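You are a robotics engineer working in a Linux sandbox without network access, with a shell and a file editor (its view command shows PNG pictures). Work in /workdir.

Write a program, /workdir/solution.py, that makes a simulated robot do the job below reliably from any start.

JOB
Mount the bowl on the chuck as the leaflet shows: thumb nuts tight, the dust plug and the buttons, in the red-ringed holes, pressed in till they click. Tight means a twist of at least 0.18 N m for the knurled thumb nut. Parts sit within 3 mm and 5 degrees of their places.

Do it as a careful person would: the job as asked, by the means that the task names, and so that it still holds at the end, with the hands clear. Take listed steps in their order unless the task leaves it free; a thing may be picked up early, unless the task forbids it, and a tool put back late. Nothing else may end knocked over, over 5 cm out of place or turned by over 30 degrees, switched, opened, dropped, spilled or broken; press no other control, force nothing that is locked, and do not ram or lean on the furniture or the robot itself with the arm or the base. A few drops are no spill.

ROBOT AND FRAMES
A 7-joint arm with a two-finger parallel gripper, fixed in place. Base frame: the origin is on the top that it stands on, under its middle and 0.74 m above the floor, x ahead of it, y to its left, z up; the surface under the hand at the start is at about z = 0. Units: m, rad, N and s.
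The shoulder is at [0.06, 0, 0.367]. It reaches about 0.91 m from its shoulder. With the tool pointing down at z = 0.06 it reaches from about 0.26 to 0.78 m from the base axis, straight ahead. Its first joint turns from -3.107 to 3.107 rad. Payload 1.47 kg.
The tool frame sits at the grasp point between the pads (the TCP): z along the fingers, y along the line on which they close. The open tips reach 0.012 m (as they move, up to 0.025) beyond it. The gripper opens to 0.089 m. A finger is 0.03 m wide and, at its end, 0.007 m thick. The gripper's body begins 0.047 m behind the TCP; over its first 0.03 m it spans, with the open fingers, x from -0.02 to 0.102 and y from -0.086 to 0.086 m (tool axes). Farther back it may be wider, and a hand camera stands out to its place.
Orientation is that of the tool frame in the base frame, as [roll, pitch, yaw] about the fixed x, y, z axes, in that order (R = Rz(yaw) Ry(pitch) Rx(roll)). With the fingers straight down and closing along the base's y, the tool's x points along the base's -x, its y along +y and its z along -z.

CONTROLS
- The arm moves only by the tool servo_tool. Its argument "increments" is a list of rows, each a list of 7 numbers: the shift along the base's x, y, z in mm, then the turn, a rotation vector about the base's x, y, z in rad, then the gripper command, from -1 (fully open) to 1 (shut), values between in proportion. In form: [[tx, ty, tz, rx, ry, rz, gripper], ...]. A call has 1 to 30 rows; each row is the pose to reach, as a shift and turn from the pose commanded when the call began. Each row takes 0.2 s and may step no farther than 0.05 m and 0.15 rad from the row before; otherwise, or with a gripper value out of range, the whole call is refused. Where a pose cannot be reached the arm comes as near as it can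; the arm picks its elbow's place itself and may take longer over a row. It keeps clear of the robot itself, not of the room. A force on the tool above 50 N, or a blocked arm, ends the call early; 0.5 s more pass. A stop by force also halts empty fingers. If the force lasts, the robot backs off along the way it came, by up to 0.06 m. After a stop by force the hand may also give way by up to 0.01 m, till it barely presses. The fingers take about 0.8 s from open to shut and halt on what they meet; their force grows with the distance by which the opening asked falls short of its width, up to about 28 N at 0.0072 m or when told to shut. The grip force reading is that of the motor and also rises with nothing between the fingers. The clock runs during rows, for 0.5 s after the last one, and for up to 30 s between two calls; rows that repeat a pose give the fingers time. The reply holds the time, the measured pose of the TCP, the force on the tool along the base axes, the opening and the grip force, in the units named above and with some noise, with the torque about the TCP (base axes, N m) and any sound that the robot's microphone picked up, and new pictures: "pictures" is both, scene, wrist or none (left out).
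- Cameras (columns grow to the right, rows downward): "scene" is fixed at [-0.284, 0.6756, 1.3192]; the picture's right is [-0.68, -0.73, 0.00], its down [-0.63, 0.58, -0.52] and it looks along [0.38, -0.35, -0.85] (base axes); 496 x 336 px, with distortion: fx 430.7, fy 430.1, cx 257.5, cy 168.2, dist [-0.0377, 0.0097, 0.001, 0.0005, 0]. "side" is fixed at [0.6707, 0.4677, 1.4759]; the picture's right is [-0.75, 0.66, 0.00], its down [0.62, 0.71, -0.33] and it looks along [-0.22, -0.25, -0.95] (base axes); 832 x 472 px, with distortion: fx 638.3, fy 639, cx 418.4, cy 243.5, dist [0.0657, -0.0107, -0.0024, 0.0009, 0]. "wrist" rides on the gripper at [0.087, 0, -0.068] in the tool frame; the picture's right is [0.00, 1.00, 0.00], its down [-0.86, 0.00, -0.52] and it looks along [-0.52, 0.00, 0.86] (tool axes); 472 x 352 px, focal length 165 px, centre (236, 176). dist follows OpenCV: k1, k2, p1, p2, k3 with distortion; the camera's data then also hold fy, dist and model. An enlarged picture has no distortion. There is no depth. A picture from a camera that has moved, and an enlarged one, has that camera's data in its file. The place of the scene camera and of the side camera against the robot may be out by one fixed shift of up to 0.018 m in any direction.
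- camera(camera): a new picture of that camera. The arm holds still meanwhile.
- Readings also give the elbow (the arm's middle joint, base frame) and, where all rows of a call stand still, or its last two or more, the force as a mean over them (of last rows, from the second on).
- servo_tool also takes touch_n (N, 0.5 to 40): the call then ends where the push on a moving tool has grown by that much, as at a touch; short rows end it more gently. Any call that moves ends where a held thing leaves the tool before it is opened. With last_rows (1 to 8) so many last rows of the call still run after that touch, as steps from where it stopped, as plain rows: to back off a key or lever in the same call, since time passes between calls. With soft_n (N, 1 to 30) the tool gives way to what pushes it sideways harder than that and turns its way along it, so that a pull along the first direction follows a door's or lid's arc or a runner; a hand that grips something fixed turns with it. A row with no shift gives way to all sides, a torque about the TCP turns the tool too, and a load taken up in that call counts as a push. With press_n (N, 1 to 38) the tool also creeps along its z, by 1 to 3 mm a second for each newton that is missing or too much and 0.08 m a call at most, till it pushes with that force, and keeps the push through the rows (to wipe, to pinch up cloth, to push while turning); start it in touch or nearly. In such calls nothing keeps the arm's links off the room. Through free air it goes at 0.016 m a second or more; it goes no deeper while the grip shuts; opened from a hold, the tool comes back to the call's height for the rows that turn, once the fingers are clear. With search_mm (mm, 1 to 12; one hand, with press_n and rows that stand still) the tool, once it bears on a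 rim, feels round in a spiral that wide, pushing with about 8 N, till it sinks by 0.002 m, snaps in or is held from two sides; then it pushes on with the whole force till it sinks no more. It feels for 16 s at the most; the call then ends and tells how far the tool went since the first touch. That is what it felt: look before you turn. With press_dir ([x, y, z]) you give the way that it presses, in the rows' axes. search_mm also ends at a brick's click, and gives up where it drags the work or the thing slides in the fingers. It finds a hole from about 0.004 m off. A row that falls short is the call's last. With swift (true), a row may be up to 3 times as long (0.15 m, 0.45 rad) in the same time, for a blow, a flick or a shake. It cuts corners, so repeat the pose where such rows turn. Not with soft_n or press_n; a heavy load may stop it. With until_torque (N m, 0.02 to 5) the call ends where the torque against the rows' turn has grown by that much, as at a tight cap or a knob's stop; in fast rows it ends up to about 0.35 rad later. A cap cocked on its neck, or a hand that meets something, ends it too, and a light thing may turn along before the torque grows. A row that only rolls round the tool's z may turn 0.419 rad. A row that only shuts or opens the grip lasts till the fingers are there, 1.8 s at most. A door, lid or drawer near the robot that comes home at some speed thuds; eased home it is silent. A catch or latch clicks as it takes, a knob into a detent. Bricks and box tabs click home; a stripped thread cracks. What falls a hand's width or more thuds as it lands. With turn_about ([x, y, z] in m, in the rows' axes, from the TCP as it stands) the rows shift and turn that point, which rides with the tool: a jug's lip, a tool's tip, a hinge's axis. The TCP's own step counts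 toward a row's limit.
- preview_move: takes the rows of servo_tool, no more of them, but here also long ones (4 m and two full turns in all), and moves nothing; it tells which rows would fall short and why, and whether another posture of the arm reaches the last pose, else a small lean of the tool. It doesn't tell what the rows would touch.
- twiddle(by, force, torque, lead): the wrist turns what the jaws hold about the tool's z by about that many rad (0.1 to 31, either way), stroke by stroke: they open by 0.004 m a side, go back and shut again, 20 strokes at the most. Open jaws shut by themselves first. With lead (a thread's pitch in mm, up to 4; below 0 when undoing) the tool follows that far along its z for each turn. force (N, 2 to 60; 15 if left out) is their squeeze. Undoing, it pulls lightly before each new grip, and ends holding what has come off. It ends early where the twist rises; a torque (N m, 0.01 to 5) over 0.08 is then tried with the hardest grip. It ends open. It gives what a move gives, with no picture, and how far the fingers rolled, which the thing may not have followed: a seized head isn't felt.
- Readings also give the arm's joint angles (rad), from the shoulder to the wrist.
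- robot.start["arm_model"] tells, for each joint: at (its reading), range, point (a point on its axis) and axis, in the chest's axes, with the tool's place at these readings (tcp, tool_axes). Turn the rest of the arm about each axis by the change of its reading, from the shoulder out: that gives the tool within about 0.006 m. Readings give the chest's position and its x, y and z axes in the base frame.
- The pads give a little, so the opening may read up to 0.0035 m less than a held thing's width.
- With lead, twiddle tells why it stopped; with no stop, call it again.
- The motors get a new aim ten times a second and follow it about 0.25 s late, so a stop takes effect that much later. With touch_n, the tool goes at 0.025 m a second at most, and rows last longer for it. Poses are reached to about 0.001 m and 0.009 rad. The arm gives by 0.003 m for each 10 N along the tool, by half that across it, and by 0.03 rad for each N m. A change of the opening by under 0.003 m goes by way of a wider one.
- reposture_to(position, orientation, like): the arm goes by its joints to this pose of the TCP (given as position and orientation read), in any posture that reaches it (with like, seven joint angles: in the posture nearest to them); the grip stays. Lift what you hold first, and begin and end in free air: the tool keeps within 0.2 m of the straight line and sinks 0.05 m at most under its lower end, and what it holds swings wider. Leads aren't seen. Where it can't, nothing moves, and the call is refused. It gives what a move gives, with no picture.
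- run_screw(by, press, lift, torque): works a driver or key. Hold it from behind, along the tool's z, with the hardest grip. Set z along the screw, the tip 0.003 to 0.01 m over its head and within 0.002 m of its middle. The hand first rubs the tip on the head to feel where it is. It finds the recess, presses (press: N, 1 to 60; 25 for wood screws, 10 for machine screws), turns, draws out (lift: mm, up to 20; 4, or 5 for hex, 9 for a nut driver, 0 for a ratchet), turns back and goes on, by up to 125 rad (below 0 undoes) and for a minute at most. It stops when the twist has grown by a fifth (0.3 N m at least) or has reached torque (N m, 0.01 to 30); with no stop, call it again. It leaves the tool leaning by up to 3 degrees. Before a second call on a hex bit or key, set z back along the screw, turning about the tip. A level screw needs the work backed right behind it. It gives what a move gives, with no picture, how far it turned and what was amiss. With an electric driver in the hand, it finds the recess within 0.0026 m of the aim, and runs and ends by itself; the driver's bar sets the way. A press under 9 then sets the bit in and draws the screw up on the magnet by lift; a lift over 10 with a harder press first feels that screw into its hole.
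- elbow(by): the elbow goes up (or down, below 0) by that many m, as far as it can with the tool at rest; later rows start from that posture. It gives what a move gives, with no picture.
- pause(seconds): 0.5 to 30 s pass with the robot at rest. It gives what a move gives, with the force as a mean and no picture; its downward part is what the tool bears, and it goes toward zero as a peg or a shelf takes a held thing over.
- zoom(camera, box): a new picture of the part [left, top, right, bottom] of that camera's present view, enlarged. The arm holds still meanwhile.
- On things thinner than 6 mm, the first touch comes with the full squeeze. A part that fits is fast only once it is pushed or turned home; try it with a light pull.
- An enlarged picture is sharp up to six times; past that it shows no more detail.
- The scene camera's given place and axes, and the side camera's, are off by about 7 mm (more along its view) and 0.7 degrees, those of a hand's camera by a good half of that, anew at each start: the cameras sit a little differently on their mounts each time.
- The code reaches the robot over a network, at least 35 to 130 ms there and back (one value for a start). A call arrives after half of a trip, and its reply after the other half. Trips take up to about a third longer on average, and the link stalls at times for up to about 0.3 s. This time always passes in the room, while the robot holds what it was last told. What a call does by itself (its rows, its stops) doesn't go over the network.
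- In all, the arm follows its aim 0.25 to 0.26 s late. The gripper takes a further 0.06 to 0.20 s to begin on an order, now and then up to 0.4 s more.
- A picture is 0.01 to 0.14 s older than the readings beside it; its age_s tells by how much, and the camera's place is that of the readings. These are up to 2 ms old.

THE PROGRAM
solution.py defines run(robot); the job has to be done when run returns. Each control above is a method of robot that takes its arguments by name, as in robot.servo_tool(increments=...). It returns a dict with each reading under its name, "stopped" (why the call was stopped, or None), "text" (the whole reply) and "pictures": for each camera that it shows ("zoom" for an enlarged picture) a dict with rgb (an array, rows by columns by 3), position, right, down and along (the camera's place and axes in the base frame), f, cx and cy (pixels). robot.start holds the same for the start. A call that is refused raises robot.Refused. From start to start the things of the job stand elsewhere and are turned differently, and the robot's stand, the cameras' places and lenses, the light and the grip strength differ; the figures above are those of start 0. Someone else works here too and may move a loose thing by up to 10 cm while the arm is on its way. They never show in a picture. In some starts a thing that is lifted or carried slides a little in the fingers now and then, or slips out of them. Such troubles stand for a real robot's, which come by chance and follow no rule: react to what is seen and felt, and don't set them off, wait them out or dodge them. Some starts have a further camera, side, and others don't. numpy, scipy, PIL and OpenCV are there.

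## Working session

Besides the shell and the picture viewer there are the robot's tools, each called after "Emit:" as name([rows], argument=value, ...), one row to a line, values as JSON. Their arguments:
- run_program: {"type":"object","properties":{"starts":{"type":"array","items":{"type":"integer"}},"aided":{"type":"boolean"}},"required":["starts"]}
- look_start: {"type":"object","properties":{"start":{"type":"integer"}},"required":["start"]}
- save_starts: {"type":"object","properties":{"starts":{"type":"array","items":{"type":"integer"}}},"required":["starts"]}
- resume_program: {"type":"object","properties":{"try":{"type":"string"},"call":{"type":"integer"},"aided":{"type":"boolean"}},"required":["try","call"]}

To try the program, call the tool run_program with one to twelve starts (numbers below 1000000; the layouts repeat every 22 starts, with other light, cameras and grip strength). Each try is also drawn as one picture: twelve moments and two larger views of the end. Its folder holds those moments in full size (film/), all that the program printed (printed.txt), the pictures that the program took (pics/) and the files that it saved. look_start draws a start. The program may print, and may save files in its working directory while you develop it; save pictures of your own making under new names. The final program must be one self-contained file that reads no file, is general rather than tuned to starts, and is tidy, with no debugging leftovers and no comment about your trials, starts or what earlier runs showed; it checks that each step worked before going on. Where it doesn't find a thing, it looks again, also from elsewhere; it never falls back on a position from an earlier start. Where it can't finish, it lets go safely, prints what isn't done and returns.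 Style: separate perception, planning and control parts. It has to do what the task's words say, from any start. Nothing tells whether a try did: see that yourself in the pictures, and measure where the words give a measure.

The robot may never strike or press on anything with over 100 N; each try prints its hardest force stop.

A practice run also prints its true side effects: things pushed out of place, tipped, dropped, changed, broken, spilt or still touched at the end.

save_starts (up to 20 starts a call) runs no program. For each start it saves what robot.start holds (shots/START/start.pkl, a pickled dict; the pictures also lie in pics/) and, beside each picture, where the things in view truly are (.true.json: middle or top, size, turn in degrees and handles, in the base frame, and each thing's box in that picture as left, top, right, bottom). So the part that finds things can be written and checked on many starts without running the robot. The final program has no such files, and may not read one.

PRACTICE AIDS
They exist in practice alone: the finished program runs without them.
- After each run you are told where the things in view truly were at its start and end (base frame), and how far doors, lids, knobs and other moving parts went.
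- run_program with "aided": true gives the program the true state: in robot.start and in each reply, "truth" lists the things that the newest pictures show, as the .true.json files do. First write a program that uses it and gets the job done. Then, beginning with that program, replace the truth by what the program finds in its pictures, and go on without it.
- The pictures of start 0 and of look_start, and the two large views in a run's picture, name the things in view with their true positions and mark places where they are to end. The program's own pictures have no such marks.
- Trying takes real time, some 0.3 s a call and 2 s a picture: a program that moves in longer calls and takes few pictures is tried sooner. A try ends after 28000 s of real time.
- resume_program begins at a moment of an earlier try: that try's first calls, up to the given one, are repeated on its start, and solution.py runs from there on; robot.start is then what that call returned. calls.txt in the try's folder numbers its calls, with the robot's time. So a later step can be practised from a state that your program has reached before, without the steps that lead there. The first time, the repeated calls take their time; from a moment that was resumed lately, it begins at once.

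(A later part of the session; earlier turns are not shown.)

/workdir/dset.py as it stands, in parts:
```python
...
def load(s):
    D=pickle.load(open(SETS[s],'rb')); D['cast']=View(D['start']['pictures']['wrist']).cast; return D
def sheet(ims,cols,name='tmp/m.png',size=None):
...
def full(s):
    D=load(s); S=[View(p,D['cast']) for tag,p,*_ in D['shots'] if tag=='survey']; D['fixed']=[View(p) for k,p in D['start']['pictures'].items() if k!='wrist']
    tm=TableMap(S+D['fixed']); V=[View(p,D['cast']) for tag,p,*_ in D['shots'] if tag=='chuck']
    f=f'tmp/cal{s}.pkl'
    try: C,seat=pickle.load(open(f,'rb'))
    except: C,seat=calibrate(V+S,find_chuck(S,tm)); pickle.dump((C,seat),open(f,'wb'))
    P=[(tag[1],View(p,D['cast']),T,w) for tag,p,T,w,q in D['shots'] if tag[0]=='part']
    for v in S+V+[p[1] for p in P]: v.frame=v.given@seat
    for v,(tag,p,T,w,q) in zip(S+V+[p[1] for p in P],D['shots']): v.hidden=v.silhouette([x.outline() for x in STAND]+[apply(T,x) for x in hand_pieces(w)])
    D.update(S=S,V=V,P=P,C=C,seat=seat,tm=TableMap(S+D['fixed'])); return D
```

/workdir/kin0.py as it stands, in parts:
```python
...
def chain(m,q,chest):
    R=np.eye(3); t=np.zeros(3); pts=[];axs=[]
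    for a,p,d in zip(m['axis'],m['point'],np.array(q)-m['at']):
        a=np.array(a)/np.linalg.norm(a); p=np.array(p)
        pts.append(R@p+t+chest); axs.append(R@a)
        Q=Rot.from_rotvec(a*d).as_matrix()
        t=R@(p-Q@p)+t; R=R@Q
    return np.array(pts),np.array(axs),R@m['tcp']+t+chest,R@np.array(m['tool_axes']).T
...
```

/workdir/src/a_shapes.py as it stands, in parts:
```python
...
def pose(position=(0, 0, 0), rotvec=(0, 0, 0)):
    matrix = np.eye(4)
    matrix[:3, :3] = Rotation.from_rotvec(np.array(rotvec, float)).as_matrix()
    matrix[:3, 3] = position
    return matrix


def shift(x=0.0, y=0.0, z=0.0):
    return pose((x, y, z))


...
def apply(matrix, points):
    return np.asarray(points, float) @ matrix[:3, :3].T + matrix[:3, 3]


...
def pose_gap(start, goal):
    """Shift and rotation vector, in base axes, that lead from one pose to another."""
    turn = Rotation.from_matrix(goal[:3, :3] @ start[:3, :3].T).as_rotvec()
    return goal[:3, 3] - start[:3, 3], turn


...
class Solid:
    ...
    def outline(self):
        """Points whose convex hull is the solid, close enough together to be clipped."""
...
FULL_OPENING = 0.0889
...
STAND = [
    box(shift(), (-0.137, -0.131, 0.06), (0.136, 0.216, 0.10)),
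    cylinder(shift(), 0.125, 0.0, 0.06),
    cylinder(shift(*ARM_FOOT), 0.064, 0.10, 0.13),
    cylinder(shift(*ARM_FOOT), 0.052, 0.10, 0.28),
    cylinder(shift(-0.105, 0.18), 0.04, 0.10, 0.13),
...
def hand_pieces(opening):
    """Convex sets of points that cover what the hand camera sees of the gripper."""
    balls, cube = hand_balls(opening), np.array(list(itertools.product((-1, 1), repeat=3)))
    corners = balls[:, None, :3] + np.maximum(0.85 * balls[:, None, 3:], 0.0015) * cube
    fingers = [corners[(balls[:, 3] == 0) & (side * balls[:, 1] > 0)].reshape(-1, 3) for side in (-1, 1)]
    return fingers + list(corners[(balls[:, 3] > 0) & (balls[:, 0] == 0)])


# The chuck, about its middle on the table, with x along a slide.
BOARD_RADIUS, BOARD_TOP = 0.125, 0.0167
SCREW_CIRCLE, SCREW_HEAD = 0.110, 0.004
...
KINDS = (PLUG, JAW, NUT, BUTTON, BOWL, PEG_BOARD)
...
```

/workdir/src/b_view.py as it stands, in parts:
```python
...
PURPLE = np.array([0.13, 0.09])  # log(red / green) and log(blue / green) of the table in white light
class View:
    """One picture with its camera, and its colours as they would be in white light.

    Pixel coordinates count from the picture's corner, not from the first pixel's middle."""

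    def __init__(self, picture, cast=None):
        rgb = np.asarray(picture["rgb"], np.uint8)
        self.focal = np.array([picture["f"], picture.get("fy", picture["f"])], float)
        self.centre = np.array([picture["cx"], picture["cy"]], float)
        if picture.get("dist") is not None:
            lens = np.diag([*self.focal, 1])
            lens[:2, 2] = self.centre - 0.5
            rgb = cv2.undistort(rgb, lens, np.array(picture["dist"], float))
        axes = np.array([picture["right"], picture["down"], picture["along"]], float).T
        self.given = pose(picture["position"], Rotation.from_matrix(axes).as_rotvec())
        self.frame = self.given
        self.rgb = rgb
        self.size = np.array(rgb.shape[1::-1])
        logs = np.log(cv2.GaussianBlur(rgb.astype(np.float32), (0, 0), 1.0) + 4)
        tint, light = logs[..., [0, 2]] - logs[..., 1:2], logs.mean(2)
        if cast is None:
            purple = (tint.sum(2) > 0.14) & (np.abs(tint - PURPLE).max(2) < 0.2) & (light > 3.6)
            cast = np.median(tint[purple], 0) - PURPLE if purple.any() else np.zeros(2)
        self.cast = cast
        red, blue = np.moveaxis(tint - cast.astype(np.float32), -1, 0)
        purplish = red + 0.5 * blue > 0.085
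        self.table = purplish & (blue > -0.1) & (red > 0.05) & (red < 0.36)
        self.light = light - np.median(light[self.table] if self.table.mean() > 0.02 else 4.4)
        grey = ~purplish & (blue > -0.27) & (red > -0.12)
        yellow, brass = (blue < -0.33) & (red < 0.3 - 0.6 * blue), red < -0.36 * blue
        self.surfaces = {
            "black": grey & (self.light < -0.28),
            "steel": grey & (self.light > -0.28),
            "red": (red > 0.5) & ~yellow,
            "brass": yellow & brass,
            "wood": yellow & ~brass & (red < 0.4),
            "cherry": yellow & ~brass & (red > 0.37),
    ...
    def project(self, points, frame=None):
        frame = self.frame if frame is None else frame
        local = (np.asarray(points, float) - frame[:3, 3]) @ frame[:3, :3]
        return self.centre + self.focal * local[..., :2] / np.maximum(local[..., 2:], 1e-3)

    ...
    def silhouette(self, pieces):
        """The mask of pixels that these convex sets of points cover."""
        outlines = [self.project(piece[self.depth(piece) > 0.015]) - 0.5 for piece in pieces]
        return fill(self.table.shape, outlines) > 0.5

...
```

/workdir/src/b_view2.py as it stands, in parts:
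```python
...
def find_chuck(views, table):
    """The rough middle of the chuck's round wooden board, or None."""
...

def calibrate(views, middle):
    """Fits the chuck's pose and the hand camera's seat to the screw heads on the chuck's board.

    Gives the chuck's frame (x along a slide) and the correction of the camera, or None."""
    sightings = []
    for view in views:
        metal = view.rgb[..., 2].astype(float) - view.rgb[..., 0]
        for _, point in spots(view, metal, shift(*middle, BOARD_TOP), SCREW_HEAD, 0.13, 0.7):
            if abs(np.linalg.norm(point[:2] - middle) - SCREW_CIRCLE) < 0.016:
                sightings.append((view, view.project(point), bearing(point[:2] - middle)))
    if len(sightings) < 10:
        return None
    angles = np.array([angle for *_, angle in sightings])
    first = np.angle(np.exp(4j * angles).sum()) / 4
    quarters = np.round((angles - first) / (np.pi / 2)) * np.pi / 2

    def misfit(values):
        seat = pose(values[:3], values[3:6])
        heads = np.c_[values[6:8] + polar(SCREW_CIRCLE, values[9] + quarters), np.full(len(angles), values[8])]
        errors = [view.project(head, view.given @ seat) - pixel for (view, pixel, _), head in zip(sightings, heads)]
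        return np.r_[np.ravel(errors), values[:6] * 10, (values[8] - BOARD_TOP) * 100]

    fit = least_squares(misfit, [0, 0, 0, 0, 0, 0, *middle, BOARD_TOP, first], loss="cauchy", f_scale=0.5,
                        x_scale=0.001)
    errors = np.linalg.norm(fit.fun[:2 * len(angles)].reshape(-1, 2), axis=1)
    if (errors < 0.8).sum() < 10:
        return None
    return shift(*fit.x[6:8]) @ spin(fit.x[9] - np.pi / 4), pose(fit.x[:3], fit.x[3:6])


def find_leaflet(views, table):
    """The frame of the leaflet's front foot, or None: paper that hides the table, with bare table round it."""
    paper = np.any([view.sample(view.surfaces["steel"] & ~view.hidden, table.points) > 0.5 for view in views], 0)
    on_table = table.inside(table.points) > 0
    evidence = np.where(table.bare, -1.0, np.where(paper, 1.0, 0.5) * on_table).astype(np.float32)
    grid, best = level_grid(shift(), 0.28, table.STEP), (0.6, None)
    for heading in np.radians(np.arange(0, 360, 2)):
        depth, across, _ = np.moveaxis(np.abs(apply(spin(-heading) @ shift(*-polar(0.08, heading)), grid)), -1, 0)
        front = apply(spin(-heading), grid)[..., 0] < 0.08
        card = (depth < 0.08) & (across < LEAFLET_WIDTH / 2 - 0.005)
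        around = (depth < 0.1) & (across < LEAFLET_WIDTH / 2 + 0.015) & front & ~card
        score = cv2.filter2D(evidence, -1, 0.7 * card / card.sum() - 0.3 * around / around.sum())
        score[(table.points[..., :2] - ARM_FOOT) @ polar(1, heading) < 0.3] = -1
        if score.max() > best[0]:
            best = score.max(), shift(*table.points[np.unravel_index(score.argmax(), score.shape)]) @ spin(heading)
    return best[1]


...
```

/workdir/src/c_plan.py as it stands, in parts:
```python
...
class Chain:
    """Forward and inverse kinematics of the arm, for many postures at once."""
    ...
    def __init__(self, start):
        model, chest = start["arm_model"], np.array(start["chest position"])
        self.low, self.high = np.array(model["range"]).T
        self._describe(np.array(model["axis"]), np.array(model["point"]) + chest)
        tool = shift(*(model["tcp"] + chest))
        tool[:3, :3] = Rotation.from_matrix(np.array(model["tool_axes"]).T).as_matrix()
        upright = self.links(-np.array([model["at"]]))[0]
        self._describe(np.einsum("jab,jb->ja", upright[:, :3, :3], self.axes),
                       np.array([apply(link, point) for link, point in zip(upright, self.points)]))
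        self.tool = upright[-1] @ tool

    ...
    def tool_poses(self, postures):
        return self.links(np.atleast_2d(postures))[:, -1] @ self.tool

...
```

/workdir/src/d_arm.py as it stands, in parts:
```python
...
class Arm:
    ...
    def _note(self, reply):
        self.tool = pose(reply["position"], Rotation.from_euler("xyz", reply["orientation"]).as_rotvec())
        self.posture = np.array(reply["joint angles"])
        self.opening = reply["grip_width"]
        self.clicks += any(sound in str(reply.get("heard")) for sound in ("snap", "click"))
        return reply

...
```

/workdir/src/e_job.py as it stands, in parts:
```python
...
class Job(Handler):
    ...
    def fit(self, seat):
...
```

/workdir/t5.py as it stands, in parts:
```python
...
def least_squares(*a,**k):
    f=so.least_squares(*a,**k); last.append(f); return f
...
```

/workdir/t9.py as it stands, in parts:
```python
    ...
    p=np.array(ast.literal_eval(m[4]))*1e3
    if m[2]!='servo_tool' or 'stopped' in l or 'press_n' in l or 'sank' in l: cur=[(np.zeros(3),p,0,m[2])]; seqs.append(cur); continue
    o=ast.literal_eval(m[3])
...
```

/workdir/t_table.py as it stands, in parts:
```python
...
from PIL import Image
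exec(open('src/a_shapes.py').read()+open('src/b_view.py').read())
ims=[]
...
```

View /workdir/tmp/m.png

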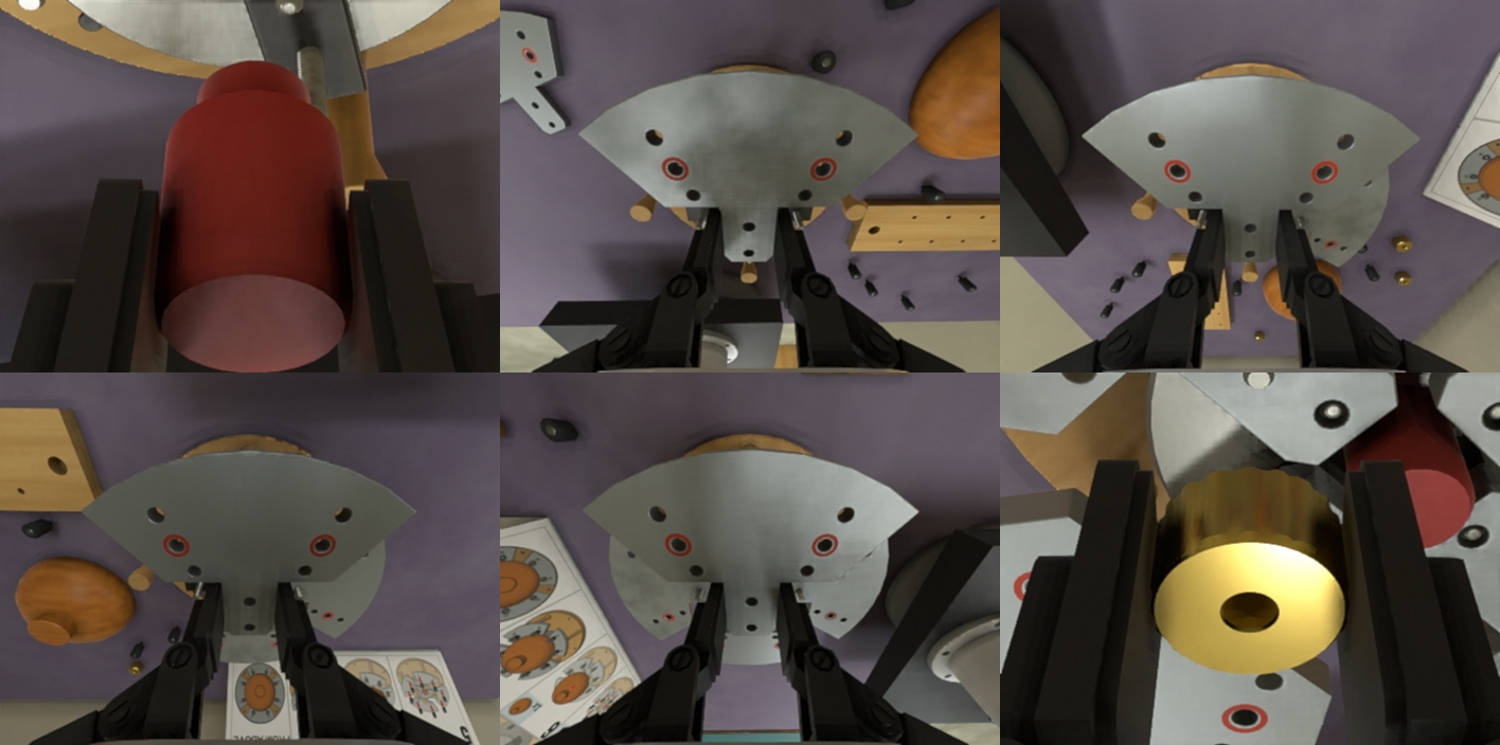

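```bash
cd /workdir && grep -v ' zoom ' runs/020_start1/log.txt | sed 's/{"joints allow.*//' | grep -E "press_n|touch_n': 3|twiddle|== fit" | sed 's/servo_tool//' | cut -c1-330 | tail -24; grep -c snap runs/020_start1/log.txt; grep -o "'heard': '[a-z ]*'" runs/020_start1/log.txt; sed -n 144,144p runs/020_start1/calls.txt | cut -c1-300; grep '^144 ' runs/020_start1/log.txt | cut -c200-900; grep '^143 ' runs/020_start1/log.txt | cut -c150-900
```

```text
66 79s  (8, [-0.3, -0.4, -36.3], 1.0, {'touch_n': 3}) -> [0.1635, 0.4463, 0.0327] F [0.9, -0.7, -0.8] M [0.0, 0.02, 0.02] w 26.2  
97 125s  (8, [1.4, 1.3, -36.6], 1.0, {'touch_n': 3}) -> [0.0186, -0.4272, 0.0421] F [0.2, -0.1, 0.6] M [0.0, 0.01, 0.01] w 18.1  
== fit dust plug upright [ 0.3306 -0.0787]
143 184s  (8, [0.4, 0.3, -14.6], 1.0, {'touch_n': 3}) -> [0.3319, -0.0797, 0.13] F [-0.2, -0.3, 1.7] M [-0.04, 0.03, 0.0] w 24.7 stopped in row 5: the force on the tool changed by as much as was asked; the commanded pose now lies on the row's line, as far along as the tool got 
144 186s  (5, [0.0, 0.0, 0.0], 1.0, {'press_n': 12, 'press_dir': [0, 0, -1], 'search_mm': 4}) -> [0.331, -0.0804, 0.1203] F [-2.54, -1.17, 4.99] M [-0.03, 0.01, 0.0] w 24.7 stopped in row 5: it sank and bears again, or is held from two sides; the commanded pose is now the measured one 
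== fit jaw upright [ 0.3996 -0.0787]
176 232s  (13, [0.1, 0.5, -24.5], 1.0, {'touch_n': 3}) -> [0.3705, -0.0786, 0.1348] F [-0.9, -0.5, -1.3] M [-0.01, 0.08, 0.01] w 29.9 stopped in row 4: the force on the tool changed by as much as was asked; the commanded pose now lies on the row's line, as far along as the tool got 
177 236s  (5, [0.0, 0.0, 0.0], 1.0, {'press_n': 12, 'press_dir': [0, 0, -1], 'search_mm': 4}) -> [0.3694, -0.0797, 0.1146] F [-1.55, -0.67, 2.98] M [-0.04, 0.08, 0.02] w 29.9 stopped in row 5: it sank and bears again, or is held from two sides; the commanded pose is now the measured one 
== fit jaw upright [ 0.3306 -0.0097]
210 277s  (13, [-0.3, -0.2, -25.3], 1.0, {'touch_n': 3}) -> [0.3309, -0.0375, 0.1349] F [-0.3, 0.9, -2.4] M [-0.07, 0.03, -0.01] w 30.3 stopped in row 4: the force on the tool changed by as much as was asked; the commanded pose now lies on the row's line, as far along as the tool got 
211 281s  (5, [0.0, 0.0, 0.0], 1.0, {'press_n': 12, 'press_dir': [0, 0, -1], 'search_mm': 4}) -> [0.33, -0.038, 0.1149] F [-1.7, -0.27, 2.62] M [-0.05, -0.05, -0.04] w 30.3 stopped in row 5: it sank and bears again, or is held from two sides; the commanded pose is now the measured one 
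== fit jaw upright [ 0.2616 -0.0787]
243 325s  (13, [-1.1, -0.5, -25.5], 1.0, {'touch_n': 3}) -> [0.2894, -0.0796, 0.1357] F [-0.5, 0.2, -2.4] M [0.0, -0.06, -0.01] w 30.1 stopped in row 4: the force on the tool changed by as much as was asked; the commanded pose now lies on the row's line, as far along as the tool got 
244 328s  (5, [0.0, 0.0, 0.0], 1.0, {'press_n': 12, 'press_dir': [0, 0, -1], 'search_mm': 4}) -> [0.2876, -0.0803, 0.1148] F [-2.43, -0.29, 3.52] M [0.0, -0.09, 0.02] w 30.1 stopped in row 5: it sank and bears again, or is held from two sides; the commanded pose is now the measured one 
== fit jaw upright [ 0.3306 -0.1477]
277 372s  (13, [-0.3, 0.3, -24.9], 1.0, {'touch_n': 3}) -> [0.3305, -0.1203, 0.1359] F [-0.6, -0.2, -2.3] M [0.07, 0.01, -0.05] w 29.8 stopped in row 4: the force on the tool changed by as much as was asked; the commanded pose now lies on the row's line, as far along as the tool got 
278 375s  (5, [0.0, 0.0, 0.0], 1.0, {'press_n': 12, 'press_dir': [0, 0, -1], 'search_mm': 4}) -> [0.3298, -0.1215, 0.1156] F [-0.96, -1.1, 3.21] M [0.09, -0.04, -0.03] w 29.8 stopped in row 5: it sank and bears again, or is held from two sides; the commanded pose is now the measured one 
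== fit thumb nut upright [ 0.3766 -0.0787]
311 415s  (8, [0.5, 0.1, -15.4], 1.0, {'touch_n': 3}) -> [0.3771, -0.0794, 0.1375] F [-0.7, -0.2, -0.6] M [-0.05, 0.03, -0.02] w 26.1 stopped in row 4: the force on the tool changed by as much as was asked; the commanded pose now lies on the row's line, as far along as the tool got 
312 476s twiddle {'by': 31, 'lead': 1.0, 'torque': 0.25} -> [0.376, -0.08, 0.1342] F [-0.04, -0.08, -0.07] M [-0.02, -0.03, 0.0] w 40.0  {'fingers rolled': 17.802, 'strokes': 7}
313 536s twiddle {'by': 31, 'lead': 1.0, 'torque': 0.25} -> [0.3757, -0.0804, 0.1323] F [0.06, 0.15, 0.06] M [0.02, -0.01, 0.0] w 40.0  {'fingers rolled': 15.708, 'strokes': 6}
314 590s twiddle {'by': 31, 'lead': 1.0, 'torque': 0.25} -> [0.3758, -0.0801, 0.1307] F [0.06, -0.07, 0.05] M [0.01, -0.02, -0.06] w 40.0 the twist at the wrist rose to the torque asked for {'fingers rolled': 6.772, 'strokes': 6}
1
'heard': 'snap'
144 186.5 s servo_tool
: it sank and bears again, or is held from two sides; the commanded pose is now the measured one {"joints allow a turn about the tool's z of": [2.967, -2.967], 'the tool went since the first touch': [-0.0006, -0.0006, -0.0008], 'heard': 'snap', 'stopped in row 5': 'it sank and bears again, or is held from two sides; the commanded pose is now the measured one'}
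 row 5: the force on the tool changed by as much as was asked; the commanded pose now lies on the row's line, as far along as the tool got {"joints allow a turn about the tool's z of": [2.967, -2.967], 'stopped in row 5': "the force on the tool changed by as much as was asked; the commanded pose now lies on the row's line, as far along as the tool got"}
```

```bash
cd /workdir && python - <<'E'
from dset import *
D=pickle.load(open('runs/020_start1/data.pkl','rb'))
for d in D:
    v=View(d[2],d[7]); m=np.linalg.inv(d[3])@v.given
    print(d[1],m[:3,3]*1e3,Rotation.from_matrix(m[:3,:3]).as_rotvec(), 'seat',d[6][:3,3]*1e3, Rotation.from_matrix(d[6][:3,:3]).as_rotvec())
    F=d[3]@np.linalg.inv(d[4]); k=[k for k in KINDS if k.name==d[1]][0]
    mid=apply(F,(0,0,k.height/2))
    for t in d[8] if isinstance(d[8],list) else d[8].get('wrist',d[8]):
        if not isinstance(t,dict): print(t); continue
        c=t.get('middle',t.get('top'))
        if c is not None and np.linalg.norm(np.array(c)-mid)<0.02: print('   ',mid,{a:b for a,b in t.items() if a!='box'})
print([t for t in D[0][8]][:3])
E
cat runs/020_start1/printed.txt | head -20 | cut -c1-300
```

```text
dust plug [ 86.4845  -0.801  -68.7458] [-0.4258 -0.4296  1.5264] seat [-0.998  -0.1293  6.0448] [ 0.0045  0.0076 -0.0031]
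jaw [ 87.0388  -0.7872 -68.5382] [-0.4245 -0.4271  1.528 ] seat [-0.998  -0.1293  6.0448] [ 0.0045  0.0076 -0.0031]
jaw [ 87.2255   0.8708 -68.753 ] [-0.4233 -0.4245  1.5294] seat [-0.998  -0.1293  6.0448] [ 0.0045  0.0076 -0.0031]
jaw [ 86.0425   0.6887 -68.6696] [-0.427  -0.4253  1.5296] seat [-0.998  -0.1293  6.0448] [ 0.0045  0.0076 -0.0031]
jaw [ 86.0998  -0.5633 -68.9052] [-0.4268 -0.4275  1.5276] seat [-0.998  -0.1293  6.0448] [ 0.0045  0.0076 -0.0031]
thumb nut [ 85.7935  -1.2945 -68.7044] [-0.4252 -0.4246  1.5266] seat [-0.998  -0.1293  6.0448] [ 0.0045  0.0076 -0.0031]
[{'name': 'bowl jaw', 'centre': [0.224, 0.166, 0.005], 'size': [0.143, 0.106, 0.01], 'yaw': 123.0, 'tilt': 0, 'foot_top_z': [0.0, 0.01]}, {'name': 'bowl jaw', 'centre': [0.333, 0.393, 0.005], 'size': [0.143, 0.106, 0.01], 'yaw': -84.0, 'tilt': 0, 'foot_top_z': [0.0, 0.01]}, {'name': 'bowl jaw', 'centre': [0.438, 0.159, 0.005], 'size': [0.143, 0.106, 0.01], 'yaw': -71.0, 'tilt': 0, 'foot_top_z': [0.0, 0.01]}]
[317] STUCK not seated thumb nut 45.3
calls 317 real 692s cpu 36s
```

```bash
cd /workdir && python - <<'E'
from dset import *
for s in (0,1,2,4,6,14):
    D=load(s); T=np.array([x[2] for x in D['shots']]); G=np.array([View(x[1],D['cast']).given for x in D['shots']])
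    def res(v):
        P=T@pose(v[:3],v[3:6]); 
        return np.c_[G[:,:3,3]-P[:,:3,3]-v[6:9], .3*(Rotation.from_matrix(G[:,:3,:3]@P[:,:3,:3].transpose(0,2,1)).as_rotvec()-v[9:12])].ravel()
    f=least_squares(res,[.087,0,-.068,-.425,-.425,1.527,0,0,0,0,0,0],x_scale=.001)
    r=f.fun.reshape(-1,6)
    print(s,len(T),'mount',f.x[:3]*1e3,f.x[3:6],'offset',f.x[6:9]*1e3,'rot',f.x[9:]*1e3,'rms',r.std(0)[:3]*1e3,r.std(0)[3:]/.3*1e3)
E
```

```text
0 41 mount [ 87.0906   0.0017 -66.9822] [-0.426  -0.4263  1.5293] offset [-0.9171  0.5303  1.5492] rot [2.1325 0.8016 2.1018] rms [0.2979 0.3422 0.2327] [0.7739 0.7915 1.2012]
1 40 mount [ 86.6098   0.0105 -67.2673] [-0.4261 -0.4264  1.5288] offset [0.6606 0.7713 1.4115] rot [ 1.8188 -0.085   0.3132] rms [0.1819 0.1729 0.1792] [0.7831 0.7537 0.6554]
2 43 mount [ 86.6305   0.0437 -67.3162] [-0.4261 -0.426   1.5287] offset [-0.5997 -0.5009  1.1465] rot [-0.4531 -0.1107  0.2667] rms [0.2385 0.2638 0.2366] [1.1872 1.0546 1.1786]
4 42 mount [ 86.5982   0.0262 -67.2362] [-0.4263 -0.4261  1.5284] offset [ 0.7724 -0.8398  1.5425] rot [0.2821 0.8522 0.0629] rms [0.2199 0.1896 0.1699] [0.6647 0.9707 0.7806]
6 40 mount [ 86.5983  -0.025  -66.7646] [-0.4266 -0.4258  1.5275] offset [-0.7699 -0.5181  1.7973] rot [-1.5148 -1.3339  0.2756] rms [0.2912 0.3289 0.2583] [1.7119 1.5044 1.4487]
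14 34 mount [ 86.5577  -0.0246 -67.7997] [-0.4259 -0.4257  1.5278] offset [0.0012 0.7866 0.7979] rot [-1.6007 -1.4934 -0.8594] rms [0.2013 0.1884 0.177 ] [0.6741 0.6424 0.9156]
```

```bash
cd /workdir && grep -n "shots" exp3.py | head -5; python - <<'E'
from dset import *
import inspect as I
src=open('src/b_view2.py').read()
a=src.index('def calibrate'); b=src.index('def find_leaflet')
exec(src[a:b].replace('def calibrate','def cal2').replace("pose(fit.x[:3], fit.x[3:6])","pose(fit.x[:3], fit.x[3:6]), np.sqrt(np.mean(errors[errors<1.5]**2)), len(errors), fit.x[8]"))
for s in (0,1,2,4,6,7,10,12,14,16):
    D=full(s); n=len(D['S'])+len(D['V']); Ts=[x[2] for x in D['shots']][:n]; views=D['S']+D['V']
    tr=[t for t in D['start'].get('truth',[]) if 'chuck' in t['name']]
    out=[]
    mount=np.linalg.inv(pose(D['start']['position'],Rotation.from_euler('xyz',D['start']['orientation']).as_rotvec()))@View(D['start']['pictures']['wrist']).given
    for mode in (0,1):
        if mode:
            for v,T in zip(views,Ts): v.given=T@mount
        for v in views: v.frame=v.given
        C,seat,rms,k,z=cal2(views,find_chuck(D['S'],D['tm']))
        out.append('%s rms %.2f n%d z%.4f seat %s'%(C[:2,3],rms,k,z,np.round((mount@seat)[:3,3]*1e3,1)))
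    print(s,*out,[t.get('centre') for t in tr][:1],sep=' | ')
E
```

```text
4:    a=Arm(robot); ch=a.chain; B=hand_balls(0.089); D={'start':{k:v for k,v in robot.start.items() if k!='truth'},'shots':[]}
25:        D['shots'].append((tag,p,a.tool.copy(),a.opening,a.posture.copy())); return View(p,cast)
61:    D['truth']=list(truth.values()); print(len(D['shots']),'shots',len(truth),'things')
0 | [0.3288 0.0713] rms 0.20 n60 z0.0171 seat [ 81.5   1.2 -69. ] | [0.3299 0.07  ] rms 0.31 n60 z0.0160 seat [ 81.1   1.4 -67.8] | []
1 | [ 0.3305 -0.0787] rms 0.27 n52 z0.0168 seat [ 83.   0. -64.] | [ 0.3299 -0.0799] rms 0.39 n51 z0.0159 seat [ 85.3  -0.7 -62.4] | []
2 | [ 0.2794 -0.1807] rms 0.23 n50 z0.0168 seat [ 85.3  -0.2 -64.2] | [ 0.2799 -0.1802] rms 0.40 n49 z0.0153 seat [ 84.9  -0.2 -62.9] | []
4 | [0.3305 0.0692] rms 0.18 n52 z0.0168 seat [ 84.5  -4.2 -72.4] | [0.33   0.0699] rms 0.35 n52 z0.0161 seat [ 85.6  -3.4 -71.5] | []
6 | [0.3295 0.1689] rms 0.29 n52 z0.0163 seat [ 86.2   3.7 -65.4] | [0.3299 0.1699] rms 0.43 n53 z0.0165 seat [ 84.6   3.8 -65.9] | []
7 | [0.3291 0.0698] rms 0.33 n56 z0.0168 seat [ 88.8   2.4 -70.5] | [0.33 0.07] rms 0.40 n55 z0.0151 seat [ 88.1   3.  -69. ] | []
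10 | [0.2289 0.3307] rms 0.19 n45 z0.0173 seat [ 85.5   1.3 -68. ] | [0.23 0.33] rms 0.27 n45 z0.0161 seat [ 84.8   2.2 -66.8] | []
12 | [0.2547 0.2112] rms 0.29 n53 z0.0166 seat [ 87.6   2.1 -73. ] | [0.2545 0.2123] rms 0.34 n52 z0.0149 seat [ 87.    3.  -71.3] | []
14 | [0.3305 0.3303] rms 0.18 n47 z0.0171 seat [ 84.6   3.3 -64.5] | [0.33   0.3298] rms 0.26 n47 z0.0157 seat [ 83.9   2.5 -63.2] | []
16 | [ 0.2805 -0.0306] rms 0.16 n52 z0.0169 seat [ 88.1  -0.9 -75.5] | [ 0.2798 -0.0301] rms 0.51 n52 z0.0157 seat [ 88.8  -0.5 -74.6] | []
```

```bash
cd /workdir && python - <<'E'
import json
for t in json.load(open('start0/pics/000_side.true.json')) if __import__('os').path.exists('start0/pics/000_side.true.json') else []: print(t)
E
ls shots/0/pics; python - <<'E'
import json,glob
for f in glob.glob('/workdir/shots/0/pics/*side*.true.json'):
    d=json.load(open(f)); d=d if isinstance(d,list) else d.get('things',d)
    seen=set()
    for t in d:
        if t['name'] not in seen: seen.add(t['name']); print({a:b for a,b in t.items() if a!='box'})
E
```

```text
000_scene.json
000_scene.png
000_scene.true.json
000_side.json
000_side.png
000_side.true.json
000_wrist.json
000_wrist.png
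000_wrist.true.json
{'name': 'bowl jaw', 'centre': [0.204, 0.254, 0.005], 'size': [0.143, 0.106, 0.01], 'yaw': -17.0, 'tilt': 0, 'foot_top_z': [0.0, 0.01]}
{'name': 'upturned cherry bowl', 'centre': [0.497, -0.313, 0.035], 'size': [0.156, 0.156, 0.07], 'yaw': -35.0, 'tilt': 0, 'foot_top_z': [0.0, 0.07]}
{'name': 'red dust plug', 'centre': [-0.014, -0.23, 0.02], 'size': [0.025, 0.025, 0.04], 'yaw': 70.0, 'tilt': 0, 'foot_top_z': [0.0, 0.04]}
{'name': 'knurled thumb nut', 'centre': [0.478, 0.127, 0.009], 'size': [0.026, 0.026, 0.018], 'yaw': -75.0, 'tilt': 0, 'foot_top_z': [0.0, 0.018]}
{'name': 'rubber button', 'centre': [0.337, -0.069, 0.015], 'size': [0.019, 0.019, 0.029], 'yaw': -163.0, 'tilt': 0, 'foot_top_z': [0.0, 0.029]}
```

```bash
cd /workdir && python - <<'E'
import re
def sub(f,a,b,n=1):
    s=open(f).read(); assert s.count(a)>=1,(f,a); open(f,'w').write(s.replace(a,b) if n==0 else s.replace(a,b,n))
sub('src/a_shapes.py','BOARD_RADIUS, BOARD_TOP = 0.125, 0.0167','BOARD_RADIUS, BOARD_TOP = 0.125, 0.016')
sub('src/b_view.py','def __init__(self, picture, cast=None):','def __init__(self, picture, like=None):')
sub('src/b_view.py','''        if cast is None:
            purple = (tint.sum(2) > 0.14) & (np.abs(tint - PURPLE).max(2) < 0.2) & (light > 3.6)
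            cast = np.median(tint[purple], 0) - PURPLE if purple.any() else np.zeros(2)
        self.cast = cast
        red, blue = np.moveaxis(tint - cast.astype(np.float32), -1, 0)
''','''        if like is None:
            purple = (tint.sum(2) > 0.14) & (np.abs(tint - PURPLE).max(2) < 0.2) & (light > 3.6)
            self.cast, self.level = np.median(tint[purple], 0) - PURPLE if purple.any() else np.zeros(2), 4.4
        else:
            self.cast, self.level = like.cast, like.level
        red, blue = np.moveaxis(tint - self.cast.astype(np.float32), -1, 0)
''')
sub('src/b_view.py','''        self.light = light - np.median(light[self.table] if self.table.mean() > 0.02 else 4.4)
''','''        if self.table.mean() > 0.1:
            self.level = np.median(light[self.table])
        self.light = light - self.level
''')
sub('src/b_view.py','''    Pixel coordinates count''','''    `like` is an earlier view by the same camera, which tells its colour cast and brightness.
    Pixel coordinates count''')
sub('dset.py',"D['cast']=View(D['start']['pictures']['wrist']).cast","D['cast']=View(D['start']['pictures']['wrist'])")
sub('dset.py',"""    f=f'tmp/cal{s}.pkl'""","""    mount=np.linalg.inv(pose(D['start']['position'],Rotation.from_euler('xyz',D['start']['orientation']).as_rotvec()))@D['cast'].given
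    for v,x in zip(S+V,D['shots']): v.frame=v.given=x[2]@mount
    f=f'tmp/calb{s}.pkl'""")
sub('dset.py',"""    for v in S+V+[p[1] for p in P]: v.frame""","""    for p in P: p[1].given=p[2]@mount
    for v in S+V+[p[1] for p in P]: v.frame""")
E
cat > src/d_arm.py <<'E'


# =============================================================================
# Control: the arm's motions, the hand camera, and the steps of the job
# =============================================================================

class Setback(Exception):
    """A step went wrong in a way that calls for a new look and another try."""


class Stuck(Exception):
    """The job cannot go on."""


class Arm:
    """The robot's controls in terms of tool poses and gripper openings.

    `tool` is the measured pose, and `aim` the commanded one, from which the rows of a call count."""

    def __init__(self, robot):
        self.robot = robot
        self.chain = Chain(robot.start)
        self.asked_opening = FULL_OPENING
        self.clicks = 0
        self.note(robot.start)
        self.aim = self.tool

    def note(self, reply):
        self.tool = pose(reply["position"], Rotation.from_euler("xyz", reply["orientation"]).as_rotvec())
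        self.posture = np.array(reply["joint angles"])
        self.opening = reply["grip_width"]
        self.clicks += any(sound in str(reply.get("heard")) for sound in ("snap", "click"))
        return reply

    def _arrived(self, reply, goal):
        """Notes the reply to a move, and tells whether the tool got to its goal."""
        self.note(reply)
        miss = np.linalg.norm(pose_gap(self.tool, goal)[0])
        self.aim = self.tool if reply["stopped"] or miss > 0.003 else goal
        return not reply["stopped"] and miss < 0.006

    def _rows(self, tools, **options):
        command = float(np.clip(1 - 2 * self.asked_opening / FULL_OPENING, -1, 1))
        gaps = [pose_gap(self.aim, tool) for tool in tools]
        rows = [[*map(float, 1000 * move), *map(float, turn), command] for move, turn in gaps]
        return self.robot.servo_tool(increments=rows, **options)

    def move(self, goal, step=0.03, **options):
        """Moves the tool in a straight line; tells whether it got there without being stopped."""
        start, (move, turn) = self.aim, pose_gap(self.aim, goal)
        count = int(max(np.linalg.norm(move) / step, np.linalg.norm(turn) / 0.12)) + 1
        tools = [pose(start[:3, 3] + share * move, share * turn) @ shift(*-start[:3, 3]) @ start
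                 for share in np.arange(1, count + 1) / count]
        calls = [tools[first:first + 30] for first in range(0, count, 30)]
        return all(self._arrived(self._rows(rows, **options), rows[-1]) for rows in calls)

    def rise_to(self, height, step=0.01):
        return self.tool[2, 3] > height or self.move(shift(z=height - self.tool[2, 3]) @ self.aim, step)

    def swing(self, posture):
        """Goes to a posture by the joints; tells whether it got there."""
        tool = self.chain.tool_poses(posture)[0]
        angles = Rotation.from_matrix(tool[:3, :3]).as_euler("xyz")
        try:
            reply = self.robot.reposture_to(position=tool[:3, 3].tolist(), orientation=angles.tolist(),
                                            like=posture.tolist())
        except self.robot.Refused:
            return False
        return self._arrived(reply, tool)

    def open_to(self, opening):
        if opening != self.asked_opening:
            self.asked_opening = opening
            self.note(self._rows([self.aim] * (1 if opening else 2)))

    def shut(self):
        self.open_to(0.0)

    def holds(self, width):
        return width - 0.0045 < self.opening < width + 0.002

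    def feel_for_hole(self, force, search_mm):
        """Feels round in a spiral till what the tool holds sinks, and presses that down."""
        self.note(self._rows([self.aim] * 5, press_n=force, press_dir=[0, 0, -1], search_mm=search_mm))
        self.aim = self.tool

    def twiddle(self, by, lead, torque):
        """Turns what is between the fingers; gives the reply."""
        reply = self.note(self.robot.twiddle(by=by, lead=lead, torque=torque))
        self.aim, self.asked_opening = self.tool, self.opening
        return reply


class Eye:
    """The hand camera. Its pose is reckoned from the tool's, and corrected by its seat on the hand."""

    def __init__(self, robot, arm):
        self.robot, self.arm = robot, arm
        self.lens = View(robot.start["pictures"]["wrist"])
        self.mount = np.linalg.inv(arm.tool) @ self.lens.given
        self.seat = np.eye(4)

    def _take(self, centre, zoom):
        half = self.lens.size / 2 / zoom
        centre = np.clip(centre, half, self.lens.size - half)
        reply = self.robot.zoom(camera="wrist", box=np.r_[centre - half, centre + half].tolist())
        if "position" in reply:
            self.arm.note(reply)
        view = View(reply["pictures"]["zoom"], self.lens)
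        view.given = self.arm.tool @ self.mount
        view.hand = [apply(self.arm.tool, piece) for piece in hand_pieces(self.arm.opening)]
        return self.corrected(view)

    def corrected(self, view):
        view.frame = view.given @ self.seat
        view.hidden = view.silhouette([solid.outline() for solid in STAND] + view.hand)
        return view

    def halves(self):
        """The two halves of the view ahead of the fingers."""
        return [self._take((x, 0), 1.68) for x in (0, self.lens.size[0])]

    def close_up(self, point, radius):
        """A picture that just shows this much round a point."""
        frame = self.arm.tool @ self.mount @ self.seat
        distance = np.linalg.norm(point - frame[:3, 3])
        zoom = self.lens.size[1] / 2 / self.lens.focal[0] * distance / radius
        return self._take(self.lens.project(point, frame), np.clip(zoom, 1, 6))
E
python - <<'E'
exec(open('/workdir/dset.py').read()) if 0 else None
import os; os.chdir('/workdir')
from dset import *
D=load(1); p=D['shots'][0][1]; v=View(p); print({k:(np.round(x,4) if k!='rgb' else None) for k,x in p.items() if k in('right','down','along','f','cx','cy')}); print(D['start']['pictures']['wrist']['along'])
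E
```

```text
{'right': array([0.1705, 0.9854, 0.0046]), 'down': array([ 0.9088, -0.1589,  0.3858]), 'along': array([ 0.3809, -0.0616, -0.9226]), 'f': np.float64(277.4), 'cx': np.float64(397.5), 'cy': np.float64(296.4)}
[ 0.5169  0.0009 -0.8561]
```

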